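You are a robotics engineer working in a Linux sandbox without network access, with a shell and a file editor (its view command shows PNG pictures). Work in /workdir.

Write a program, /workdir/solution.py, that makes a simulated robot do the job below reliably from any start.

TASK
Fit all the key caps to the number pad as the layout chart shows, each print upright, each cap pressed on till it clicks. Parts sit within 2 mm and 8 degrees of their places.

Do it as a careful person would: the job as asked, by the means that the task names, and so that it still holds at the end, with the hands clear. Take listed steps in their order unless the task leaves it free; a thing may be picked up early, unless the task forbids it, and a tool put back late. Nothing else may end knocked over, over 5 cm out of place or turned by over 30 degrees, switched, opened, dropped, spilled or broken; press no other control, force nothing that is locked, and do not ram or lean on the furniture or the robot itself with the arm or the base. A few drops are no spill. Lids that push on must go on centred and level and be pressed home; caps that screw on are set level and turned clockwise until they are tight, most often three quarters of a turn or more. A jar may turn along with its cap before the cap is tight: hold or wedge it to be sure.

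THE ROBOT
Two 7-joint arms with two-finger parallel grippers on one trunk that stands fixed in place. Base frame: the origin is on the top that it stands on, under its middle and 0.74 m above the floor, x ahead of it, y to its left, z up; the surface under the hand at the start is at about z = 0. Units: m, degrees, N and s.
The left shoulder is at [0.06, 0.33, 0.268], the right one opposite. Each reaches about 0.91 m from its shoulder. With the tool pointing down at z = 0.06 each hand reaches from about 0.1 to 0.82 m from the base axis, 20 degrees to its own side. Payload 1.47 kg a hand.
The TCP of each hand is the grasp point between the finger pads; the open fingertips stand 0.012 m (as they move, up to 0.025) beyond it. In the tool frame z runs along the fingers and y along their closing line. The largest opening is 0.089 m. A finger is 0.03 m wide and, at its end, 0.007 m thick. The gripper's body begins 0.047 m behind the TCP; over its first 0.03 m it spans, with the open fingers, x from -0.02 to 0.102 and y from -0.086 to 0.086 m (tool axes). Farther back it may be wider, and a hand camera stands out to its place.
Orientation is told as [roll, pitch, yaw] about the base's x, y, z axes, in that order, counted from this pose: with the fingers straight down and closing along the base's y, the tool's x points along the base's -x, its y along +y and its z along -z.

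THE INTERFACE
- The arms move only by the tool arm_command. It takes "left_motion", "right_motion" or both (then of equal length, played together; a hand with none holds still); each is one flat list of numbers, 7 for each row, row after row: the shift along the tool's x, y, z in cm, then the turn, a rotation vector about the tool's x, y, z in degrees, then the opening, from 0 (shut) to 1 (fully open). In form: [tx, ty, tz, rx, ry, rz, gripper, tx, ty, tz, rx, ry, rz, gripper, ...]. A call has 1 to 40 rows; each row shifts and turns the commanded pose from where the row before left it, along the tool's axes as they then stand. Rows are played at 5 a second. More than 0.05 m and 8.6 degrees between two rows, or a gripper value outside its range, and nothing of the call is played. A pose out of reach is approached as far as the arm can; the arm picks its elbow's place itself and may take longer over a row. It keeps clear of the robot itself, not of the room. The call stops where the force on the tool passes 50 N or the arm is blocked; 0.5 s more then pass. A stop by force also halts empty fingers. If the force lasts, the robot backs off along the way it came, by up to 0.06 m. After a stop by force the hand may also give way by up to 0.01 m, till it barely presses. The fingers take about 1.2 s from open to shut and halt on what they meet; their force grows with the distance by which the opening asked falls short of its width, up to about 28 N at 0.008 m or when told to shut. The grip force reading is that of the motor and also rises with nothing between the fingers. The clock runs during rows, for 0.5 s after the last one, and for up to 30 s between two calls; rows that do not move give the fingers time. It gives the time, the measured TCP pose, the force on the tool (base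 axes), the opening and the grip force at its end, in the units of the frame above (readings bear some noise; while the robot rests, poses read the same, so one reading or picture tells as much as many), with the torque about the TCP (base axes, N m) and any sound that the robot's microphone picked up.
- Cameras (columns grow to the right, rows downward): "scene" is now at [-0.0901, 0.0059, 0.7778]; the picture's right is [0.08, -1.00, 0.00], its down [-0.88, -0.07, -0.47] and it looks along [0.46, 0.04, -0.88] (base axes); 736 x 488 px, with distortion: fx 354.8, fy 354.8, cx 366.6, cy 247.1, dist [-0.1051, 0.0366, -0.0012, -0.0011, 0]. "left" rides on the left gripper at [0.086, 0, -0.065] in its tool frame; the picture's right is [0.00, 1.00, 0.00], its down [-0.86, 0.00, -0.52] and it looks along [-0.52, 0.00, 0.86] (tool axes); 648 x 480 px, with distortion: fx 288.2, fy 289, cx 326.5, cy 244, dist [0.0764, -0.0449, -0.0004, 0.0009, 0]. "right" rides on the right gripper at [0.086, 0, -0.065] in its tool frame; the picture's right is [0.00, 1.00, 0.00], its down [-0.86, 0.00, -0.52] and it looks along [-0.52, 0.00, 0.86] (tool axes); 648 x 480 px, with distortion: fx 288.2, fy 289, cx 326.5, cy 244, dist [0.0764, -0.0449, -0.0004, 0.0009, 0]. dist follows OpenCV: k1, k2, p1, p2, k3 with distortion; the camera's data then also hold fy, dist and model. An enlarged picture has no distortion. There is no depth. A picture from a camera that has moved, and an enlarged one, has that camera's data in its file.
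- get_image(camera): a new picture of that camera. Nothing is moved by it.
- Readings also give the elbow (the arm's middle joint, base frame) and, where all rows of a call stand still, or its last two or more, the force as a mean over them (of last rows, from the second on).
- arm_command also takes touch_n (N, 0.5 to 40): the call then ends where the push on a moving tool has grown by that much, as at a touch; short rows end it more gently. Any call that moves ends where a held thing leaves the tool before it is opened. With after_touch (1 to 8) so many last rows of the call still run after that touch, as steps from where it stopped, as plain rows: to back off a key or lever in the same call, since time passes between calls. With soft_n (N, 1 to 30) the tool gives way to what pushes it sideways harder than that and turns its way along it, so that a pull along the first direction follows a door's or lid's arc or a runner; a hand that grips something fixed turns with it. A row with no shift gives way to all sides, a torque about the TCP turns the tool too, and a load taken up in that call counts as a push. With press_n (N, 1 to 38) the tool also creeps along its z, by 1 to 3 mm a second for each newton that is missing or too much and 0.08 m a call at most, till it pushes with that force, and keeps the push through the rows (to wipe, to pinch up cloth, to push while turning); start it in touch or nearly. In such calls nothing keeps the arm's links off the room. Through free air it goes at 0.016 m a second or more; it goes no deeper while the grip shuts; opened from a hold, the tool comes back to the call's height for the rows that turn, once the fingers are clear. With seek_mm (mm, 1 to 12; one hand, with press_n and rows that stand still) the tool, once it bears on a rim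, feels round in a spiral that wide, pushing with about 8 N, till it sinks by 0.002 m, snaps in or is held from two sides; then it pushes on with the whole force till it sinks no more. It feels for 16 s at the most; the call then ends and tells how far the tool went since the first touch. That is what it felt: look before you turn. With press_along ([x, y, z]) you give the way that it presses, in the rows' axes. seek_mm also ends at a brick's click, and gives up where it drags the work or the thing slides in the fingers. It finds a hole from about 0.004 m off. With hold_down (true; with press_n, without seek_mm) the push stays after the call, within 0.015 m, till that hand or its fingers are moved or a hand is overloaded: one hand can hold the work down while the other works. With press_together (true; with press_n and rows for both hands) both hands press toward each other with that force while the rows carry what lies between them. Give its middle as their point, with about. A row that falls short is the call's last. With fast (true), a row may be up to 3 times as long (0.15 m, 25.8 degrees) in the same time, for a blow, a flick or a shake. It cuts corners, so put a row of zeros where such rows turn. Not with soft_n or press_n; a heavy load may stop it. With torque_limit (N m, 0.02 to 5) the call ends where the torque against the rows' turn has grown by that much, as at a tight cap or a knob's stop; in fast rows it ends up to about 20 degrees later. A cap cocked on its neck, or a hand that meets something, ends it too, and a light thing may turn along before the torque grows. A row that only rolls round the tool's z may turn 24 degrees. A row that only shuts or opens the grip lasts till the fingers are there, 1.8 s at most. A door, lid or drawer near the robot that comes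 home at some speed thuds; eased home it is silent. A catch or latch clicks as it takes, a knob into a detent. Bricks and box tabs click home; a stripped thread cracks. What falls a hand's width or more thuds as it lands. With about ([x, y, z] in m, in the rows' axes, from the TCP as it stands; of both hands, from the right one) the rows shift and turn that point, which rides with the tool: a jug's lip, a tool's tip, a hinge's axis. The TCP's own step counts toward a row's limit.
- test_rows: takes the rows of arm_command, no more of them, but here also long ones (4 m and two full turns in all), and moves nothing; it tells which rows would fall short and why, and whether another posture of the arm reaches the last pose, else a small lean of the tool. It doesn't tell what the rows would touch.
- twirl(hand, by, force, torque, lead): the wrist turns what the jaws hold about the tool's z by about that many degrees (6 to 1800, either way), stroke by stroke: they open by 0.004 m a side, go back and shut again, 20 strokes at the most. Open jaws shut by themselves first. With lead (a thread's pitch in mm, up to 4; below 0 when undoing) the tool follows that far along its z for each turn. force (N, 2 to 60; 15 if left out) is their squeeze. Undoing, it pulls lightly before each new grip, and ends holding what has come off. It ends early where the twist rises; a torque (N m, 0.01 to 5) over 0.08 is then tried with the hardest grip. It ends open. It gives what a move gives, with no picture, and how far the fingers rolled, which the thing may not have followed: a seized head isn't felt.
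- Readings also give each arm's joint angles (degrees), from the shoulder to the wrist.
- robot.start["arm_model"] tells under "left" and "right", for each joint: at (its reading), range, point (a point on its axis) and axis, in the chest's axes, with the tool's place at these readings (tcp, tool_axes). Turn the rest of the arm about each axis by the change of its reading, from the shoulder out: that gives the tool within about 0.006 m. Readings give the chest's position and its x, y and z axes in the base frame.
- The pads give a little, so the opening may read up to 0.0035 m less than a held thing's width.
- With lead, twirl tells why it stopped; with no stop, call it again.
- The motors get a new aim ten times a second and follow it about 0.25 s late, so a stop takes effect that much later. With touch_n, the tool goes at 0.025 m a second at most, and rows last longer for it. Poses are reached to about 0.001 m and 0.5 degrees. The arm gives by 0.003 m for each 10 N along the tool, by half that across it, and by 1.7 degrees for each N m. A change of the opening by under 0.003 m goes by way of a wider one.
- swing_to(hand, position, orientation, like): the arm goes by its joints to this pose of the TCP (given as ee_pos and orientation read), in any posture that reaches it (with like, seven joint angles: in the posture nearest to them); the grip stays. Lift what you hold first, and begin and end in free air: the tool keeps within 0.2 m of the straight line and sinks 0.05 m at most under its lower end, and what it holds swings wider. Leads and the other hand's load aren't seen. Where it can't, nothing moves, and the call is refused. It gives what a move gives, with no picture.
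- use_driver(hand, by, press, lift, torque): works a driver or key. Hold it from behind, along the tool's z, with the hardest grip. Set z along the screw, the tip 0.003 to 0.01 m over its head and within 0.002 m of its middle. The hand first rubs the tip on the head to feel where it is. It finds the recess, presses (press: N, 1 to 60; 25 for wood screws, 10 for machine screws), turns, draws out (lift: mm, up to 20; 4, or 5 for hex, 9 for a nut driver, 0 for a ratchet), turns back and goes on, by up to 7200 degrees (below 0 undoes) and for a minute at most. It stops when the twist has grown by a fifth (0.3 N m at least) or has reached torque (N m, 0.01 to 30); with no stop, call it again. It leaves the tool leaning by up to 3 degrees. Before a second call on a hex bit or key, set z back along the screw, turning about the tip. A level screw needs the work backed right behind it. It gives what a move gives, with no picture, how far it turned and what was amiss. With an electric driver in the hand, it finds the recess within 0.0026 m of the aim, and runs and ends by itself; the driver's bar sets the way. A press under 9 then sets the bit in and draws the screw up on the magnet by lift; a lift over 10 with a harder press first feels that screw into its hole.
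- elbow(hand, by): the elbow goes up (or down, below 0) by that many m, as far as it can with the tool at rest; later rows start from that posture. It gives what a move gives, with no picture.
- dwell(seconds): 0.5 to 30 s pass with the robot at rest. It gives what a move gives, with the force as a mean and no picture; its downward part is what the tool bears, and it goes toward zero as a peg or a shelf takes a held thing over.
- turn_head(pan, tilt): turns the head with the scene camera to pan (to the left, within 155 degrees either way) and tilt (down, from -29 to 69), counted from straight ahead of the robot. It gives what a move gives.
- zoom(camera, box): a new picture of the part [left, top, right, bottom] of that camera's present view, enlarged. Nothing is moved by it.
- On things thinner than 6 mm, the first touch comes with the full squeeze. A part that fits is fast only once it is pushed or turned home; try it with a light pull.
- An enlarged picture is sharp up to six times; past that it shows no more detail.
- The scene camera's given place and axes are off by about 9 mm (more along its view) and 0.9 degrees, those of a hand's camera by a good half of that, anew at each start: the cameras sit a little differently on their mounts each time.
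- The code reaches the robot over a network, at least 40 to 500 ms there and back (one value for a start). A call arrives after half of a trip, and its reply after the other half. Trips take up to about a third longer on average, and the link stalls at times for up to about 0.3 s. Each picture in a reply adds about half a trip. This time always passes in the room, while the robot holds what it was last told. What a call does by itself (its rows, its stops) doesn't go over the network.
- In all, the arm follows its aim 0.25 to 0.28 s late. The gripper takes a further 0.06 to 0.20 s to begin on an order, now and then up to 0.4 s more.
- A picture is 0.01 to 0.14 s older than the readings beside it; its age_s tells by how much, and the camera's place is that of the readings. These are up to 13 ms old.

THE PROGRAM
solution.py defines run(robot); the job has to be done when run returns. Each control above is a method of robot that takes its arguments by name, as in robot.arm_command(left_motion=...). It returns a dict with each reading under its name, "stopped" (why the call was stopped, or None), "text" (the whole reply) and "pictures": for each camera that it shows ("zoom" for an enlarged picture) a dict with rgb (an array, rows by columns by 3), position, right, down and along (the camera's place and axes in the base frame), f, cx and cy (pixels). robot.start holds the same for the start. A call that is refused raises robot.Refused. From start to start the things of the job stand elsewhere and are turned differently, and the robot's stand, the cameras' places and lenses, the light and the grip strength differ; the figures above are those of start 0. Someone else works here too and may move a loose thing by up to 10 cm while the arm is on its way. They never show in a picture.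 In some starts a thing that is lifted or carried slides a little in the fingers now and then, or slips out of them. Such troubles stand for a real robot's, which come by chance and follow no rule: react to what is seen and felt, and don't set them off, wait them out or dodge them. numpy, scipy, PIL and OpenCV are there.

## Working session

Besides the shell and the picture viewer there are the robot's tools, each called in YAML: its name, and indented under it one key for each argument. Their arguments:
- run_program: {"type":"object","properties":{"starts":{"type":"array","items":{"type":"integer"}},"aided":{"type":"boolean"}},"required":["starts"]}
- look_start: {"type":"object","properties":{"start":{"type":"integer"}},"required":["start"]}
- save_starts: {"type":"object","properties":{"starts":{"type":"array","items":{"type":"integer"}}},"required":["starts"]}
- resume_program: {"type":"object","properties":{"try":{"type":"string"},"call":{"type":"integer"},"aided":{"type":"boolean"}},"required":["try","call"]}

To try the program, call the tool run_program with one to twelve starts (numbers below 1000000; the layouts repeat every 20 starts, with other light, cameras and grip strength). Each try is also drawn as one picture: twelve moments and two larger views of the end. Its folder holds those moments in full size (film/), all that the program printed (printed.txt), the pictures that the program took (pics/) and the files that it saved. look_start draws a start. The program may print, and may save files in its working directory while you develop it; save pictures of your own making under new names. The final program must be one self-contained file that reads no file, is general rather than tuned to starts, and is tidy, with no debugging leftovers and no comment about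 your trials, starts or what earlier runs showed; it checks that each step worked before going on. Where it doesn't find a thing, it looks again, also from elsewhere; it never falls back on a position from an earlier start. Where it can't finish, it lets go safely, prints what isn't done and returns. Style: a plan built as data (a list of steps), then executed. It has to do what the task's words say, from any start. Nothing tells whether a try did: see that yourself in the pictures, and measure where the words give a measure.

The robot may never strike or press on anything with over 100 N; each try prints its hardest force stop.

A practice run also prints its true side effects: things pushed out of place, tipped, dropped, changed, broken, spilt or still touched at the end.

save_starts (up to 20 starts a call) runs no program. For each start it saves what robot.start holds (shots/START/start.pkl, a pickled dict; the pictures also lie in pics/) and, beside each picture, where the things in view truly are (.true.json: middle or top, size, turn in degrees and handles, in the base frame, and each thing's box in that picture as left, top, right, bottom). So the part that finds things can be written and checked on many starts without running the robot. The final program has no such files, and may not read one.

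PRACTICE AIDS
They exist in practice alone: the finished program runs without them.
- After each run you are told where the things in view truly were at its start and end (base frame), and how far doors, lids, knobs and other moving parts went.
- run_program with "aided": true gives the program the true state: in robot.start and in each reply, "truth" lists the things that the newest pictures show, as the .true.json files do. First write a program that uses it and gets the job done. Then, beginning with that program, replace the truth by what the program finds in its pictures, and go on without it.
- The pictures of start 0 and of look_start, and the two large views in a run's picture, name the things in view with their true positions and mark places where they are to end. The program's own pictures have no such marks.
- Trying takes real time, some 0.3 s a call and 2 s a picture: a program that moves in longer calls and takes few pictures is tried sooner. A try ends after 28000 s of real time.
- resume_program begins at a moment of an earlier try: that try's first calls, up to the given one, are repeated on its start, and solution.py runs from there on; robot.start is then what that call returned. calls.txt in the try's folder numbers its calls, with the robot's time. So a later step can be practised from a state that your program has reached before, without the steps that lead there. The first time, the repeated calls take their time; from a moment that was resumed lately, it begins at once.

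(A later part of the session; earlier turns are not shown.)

View /workdir/v/end031.png

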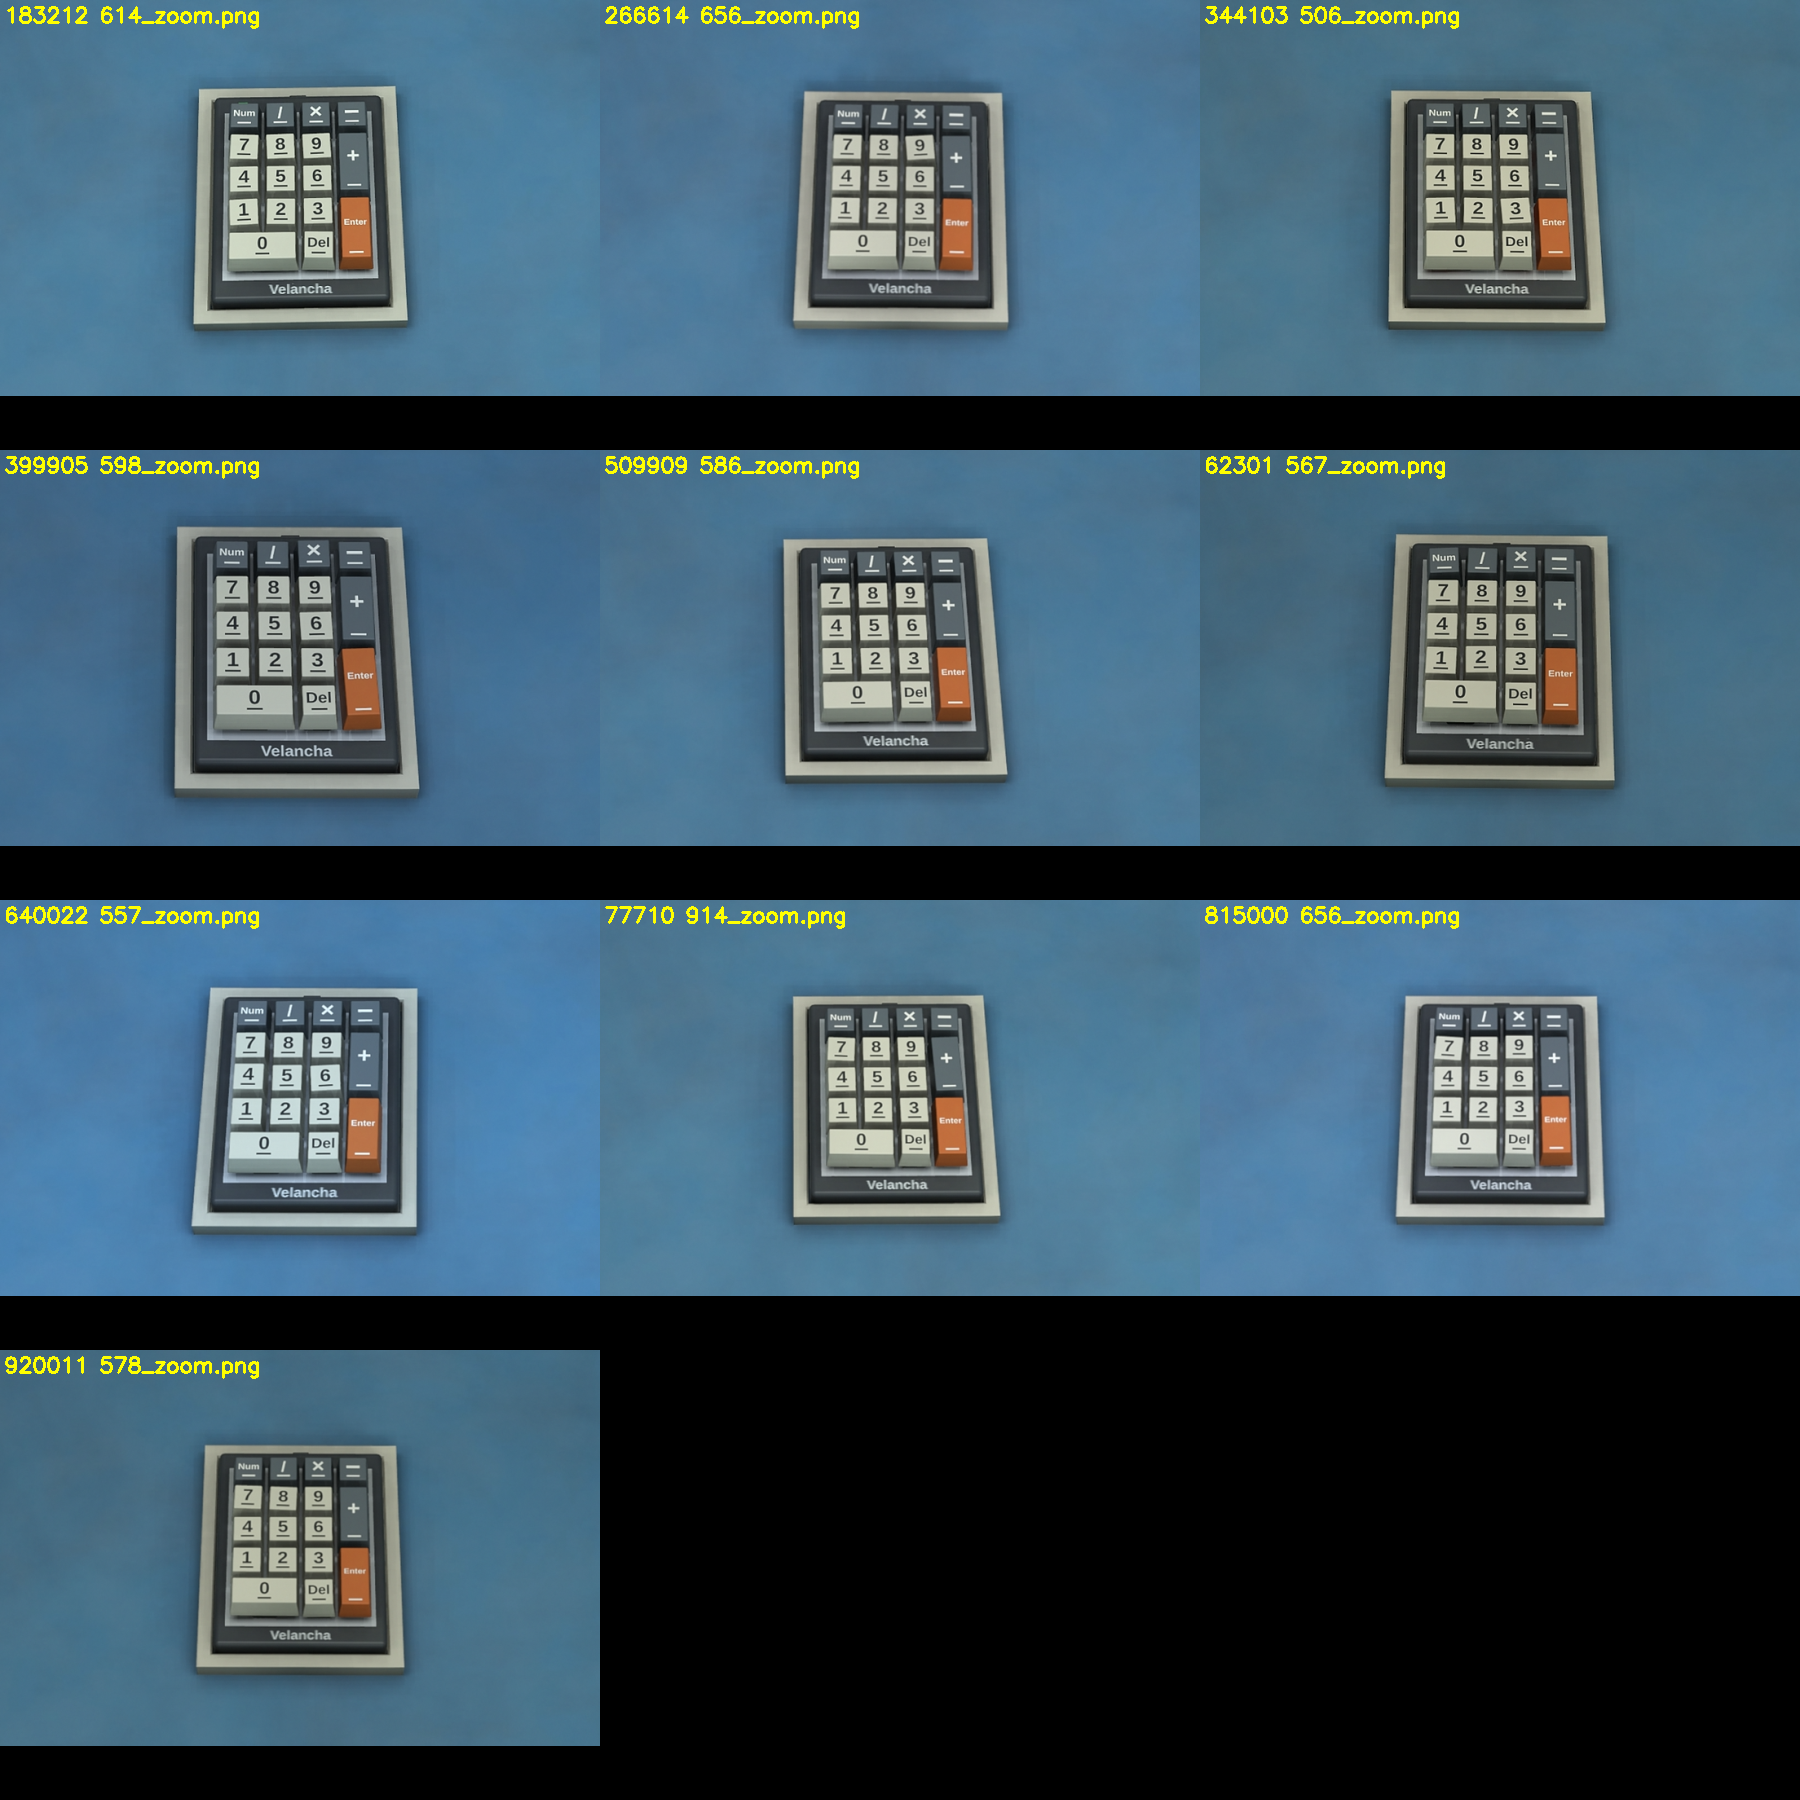

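View /workdir/v/charts.png

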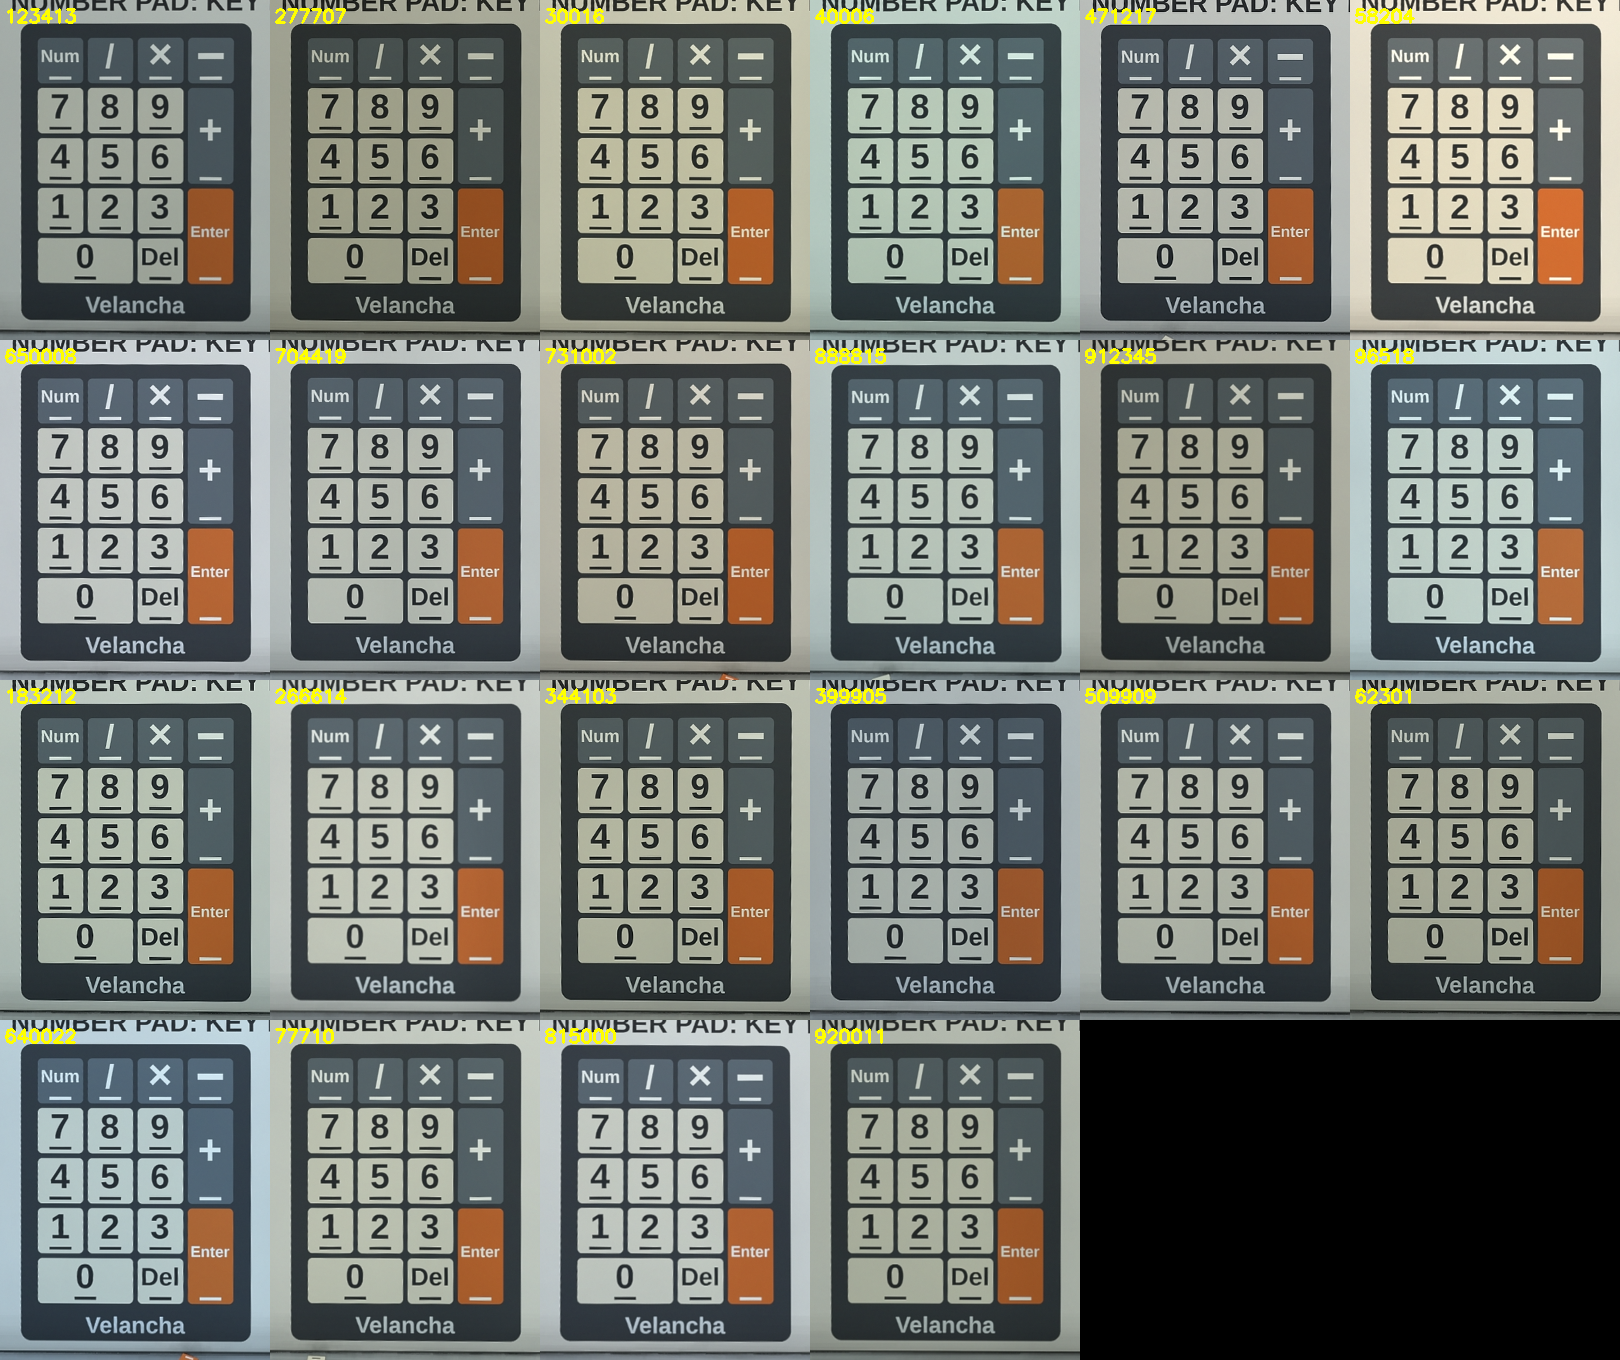

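```bash
cd /workdir && for p in "slipped out" "has moved in the fingers" "met something" "shut to" "no cap lies" "out of reach" "square" "All caps are fitted"; do echo "$p: $(grep -l "$p" runs/03[01]_*/printed.txt | wc -l) tries"; done; cat runs/03[01]_*/printed.txt | sed 's/[-0-9.]\+/N/g' | sort | uniq -c | sort -rn; ls -d runs/03[01]_* | sed 's/.*start//' | awk '{print $1%20}' | sort -un | tr '\n' ' '; echo; grep -nE "open\(|pickle|truth|imread|imwrite|np\.load" solution.py; grep -n "^import\|^from" solution.py
```

```text
slipped out: 10 tries
has moved in the fingers: 12 tries
met something: 5 tries
shut to: 7 tries
no cap lies: 4 tries
out of reach: 2 tries
square: 1 tries
All caps are fitted: 22 tries
     26 Step carry: the cap slipped out of the fingersN
     22 All caps are fitted and pressed homeN
     12 Step carry: the cap has moved in the fingersN
      7 Step pick: the fingers shut to N mm, not on the cap's N mmN
      6 Step put_down: the cap slipped out of the fingersN
      6 Step pick: the fingers met something on their way to a capN
      5 Step inspect: no cap lies at x = N, y = N nowN
      3 Step let_go: the cap slipped out of the fingersN
      2 Step seat: the cap slipped out of the fingersN
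      2 Step inspect_pad: no loose cap can be made out on the pad at x = N, y = N
      1 Step pick: the cap slipped out of the fingersN
      1 Step park: it found no way there; nothing movedN
      1 Step inspect: the right arm stopped: out of reachN
      1 Step inspect: the left arm stopped: out of reachN
      1 Step check_seat: the cap doesn't sit square on the key in row N, column N
0 1 2 3 4 5 6 7 8 9 10 11 12 13 14 15 16 17 18 19 
9:from dataclasses import dataclass, replace
10:from itertools import groupby, islice, product
12:import cv2
13:import numpy as np
14:from scipy.optimize import least_squares
15:from scipy.spatial.transform import Rotation
```

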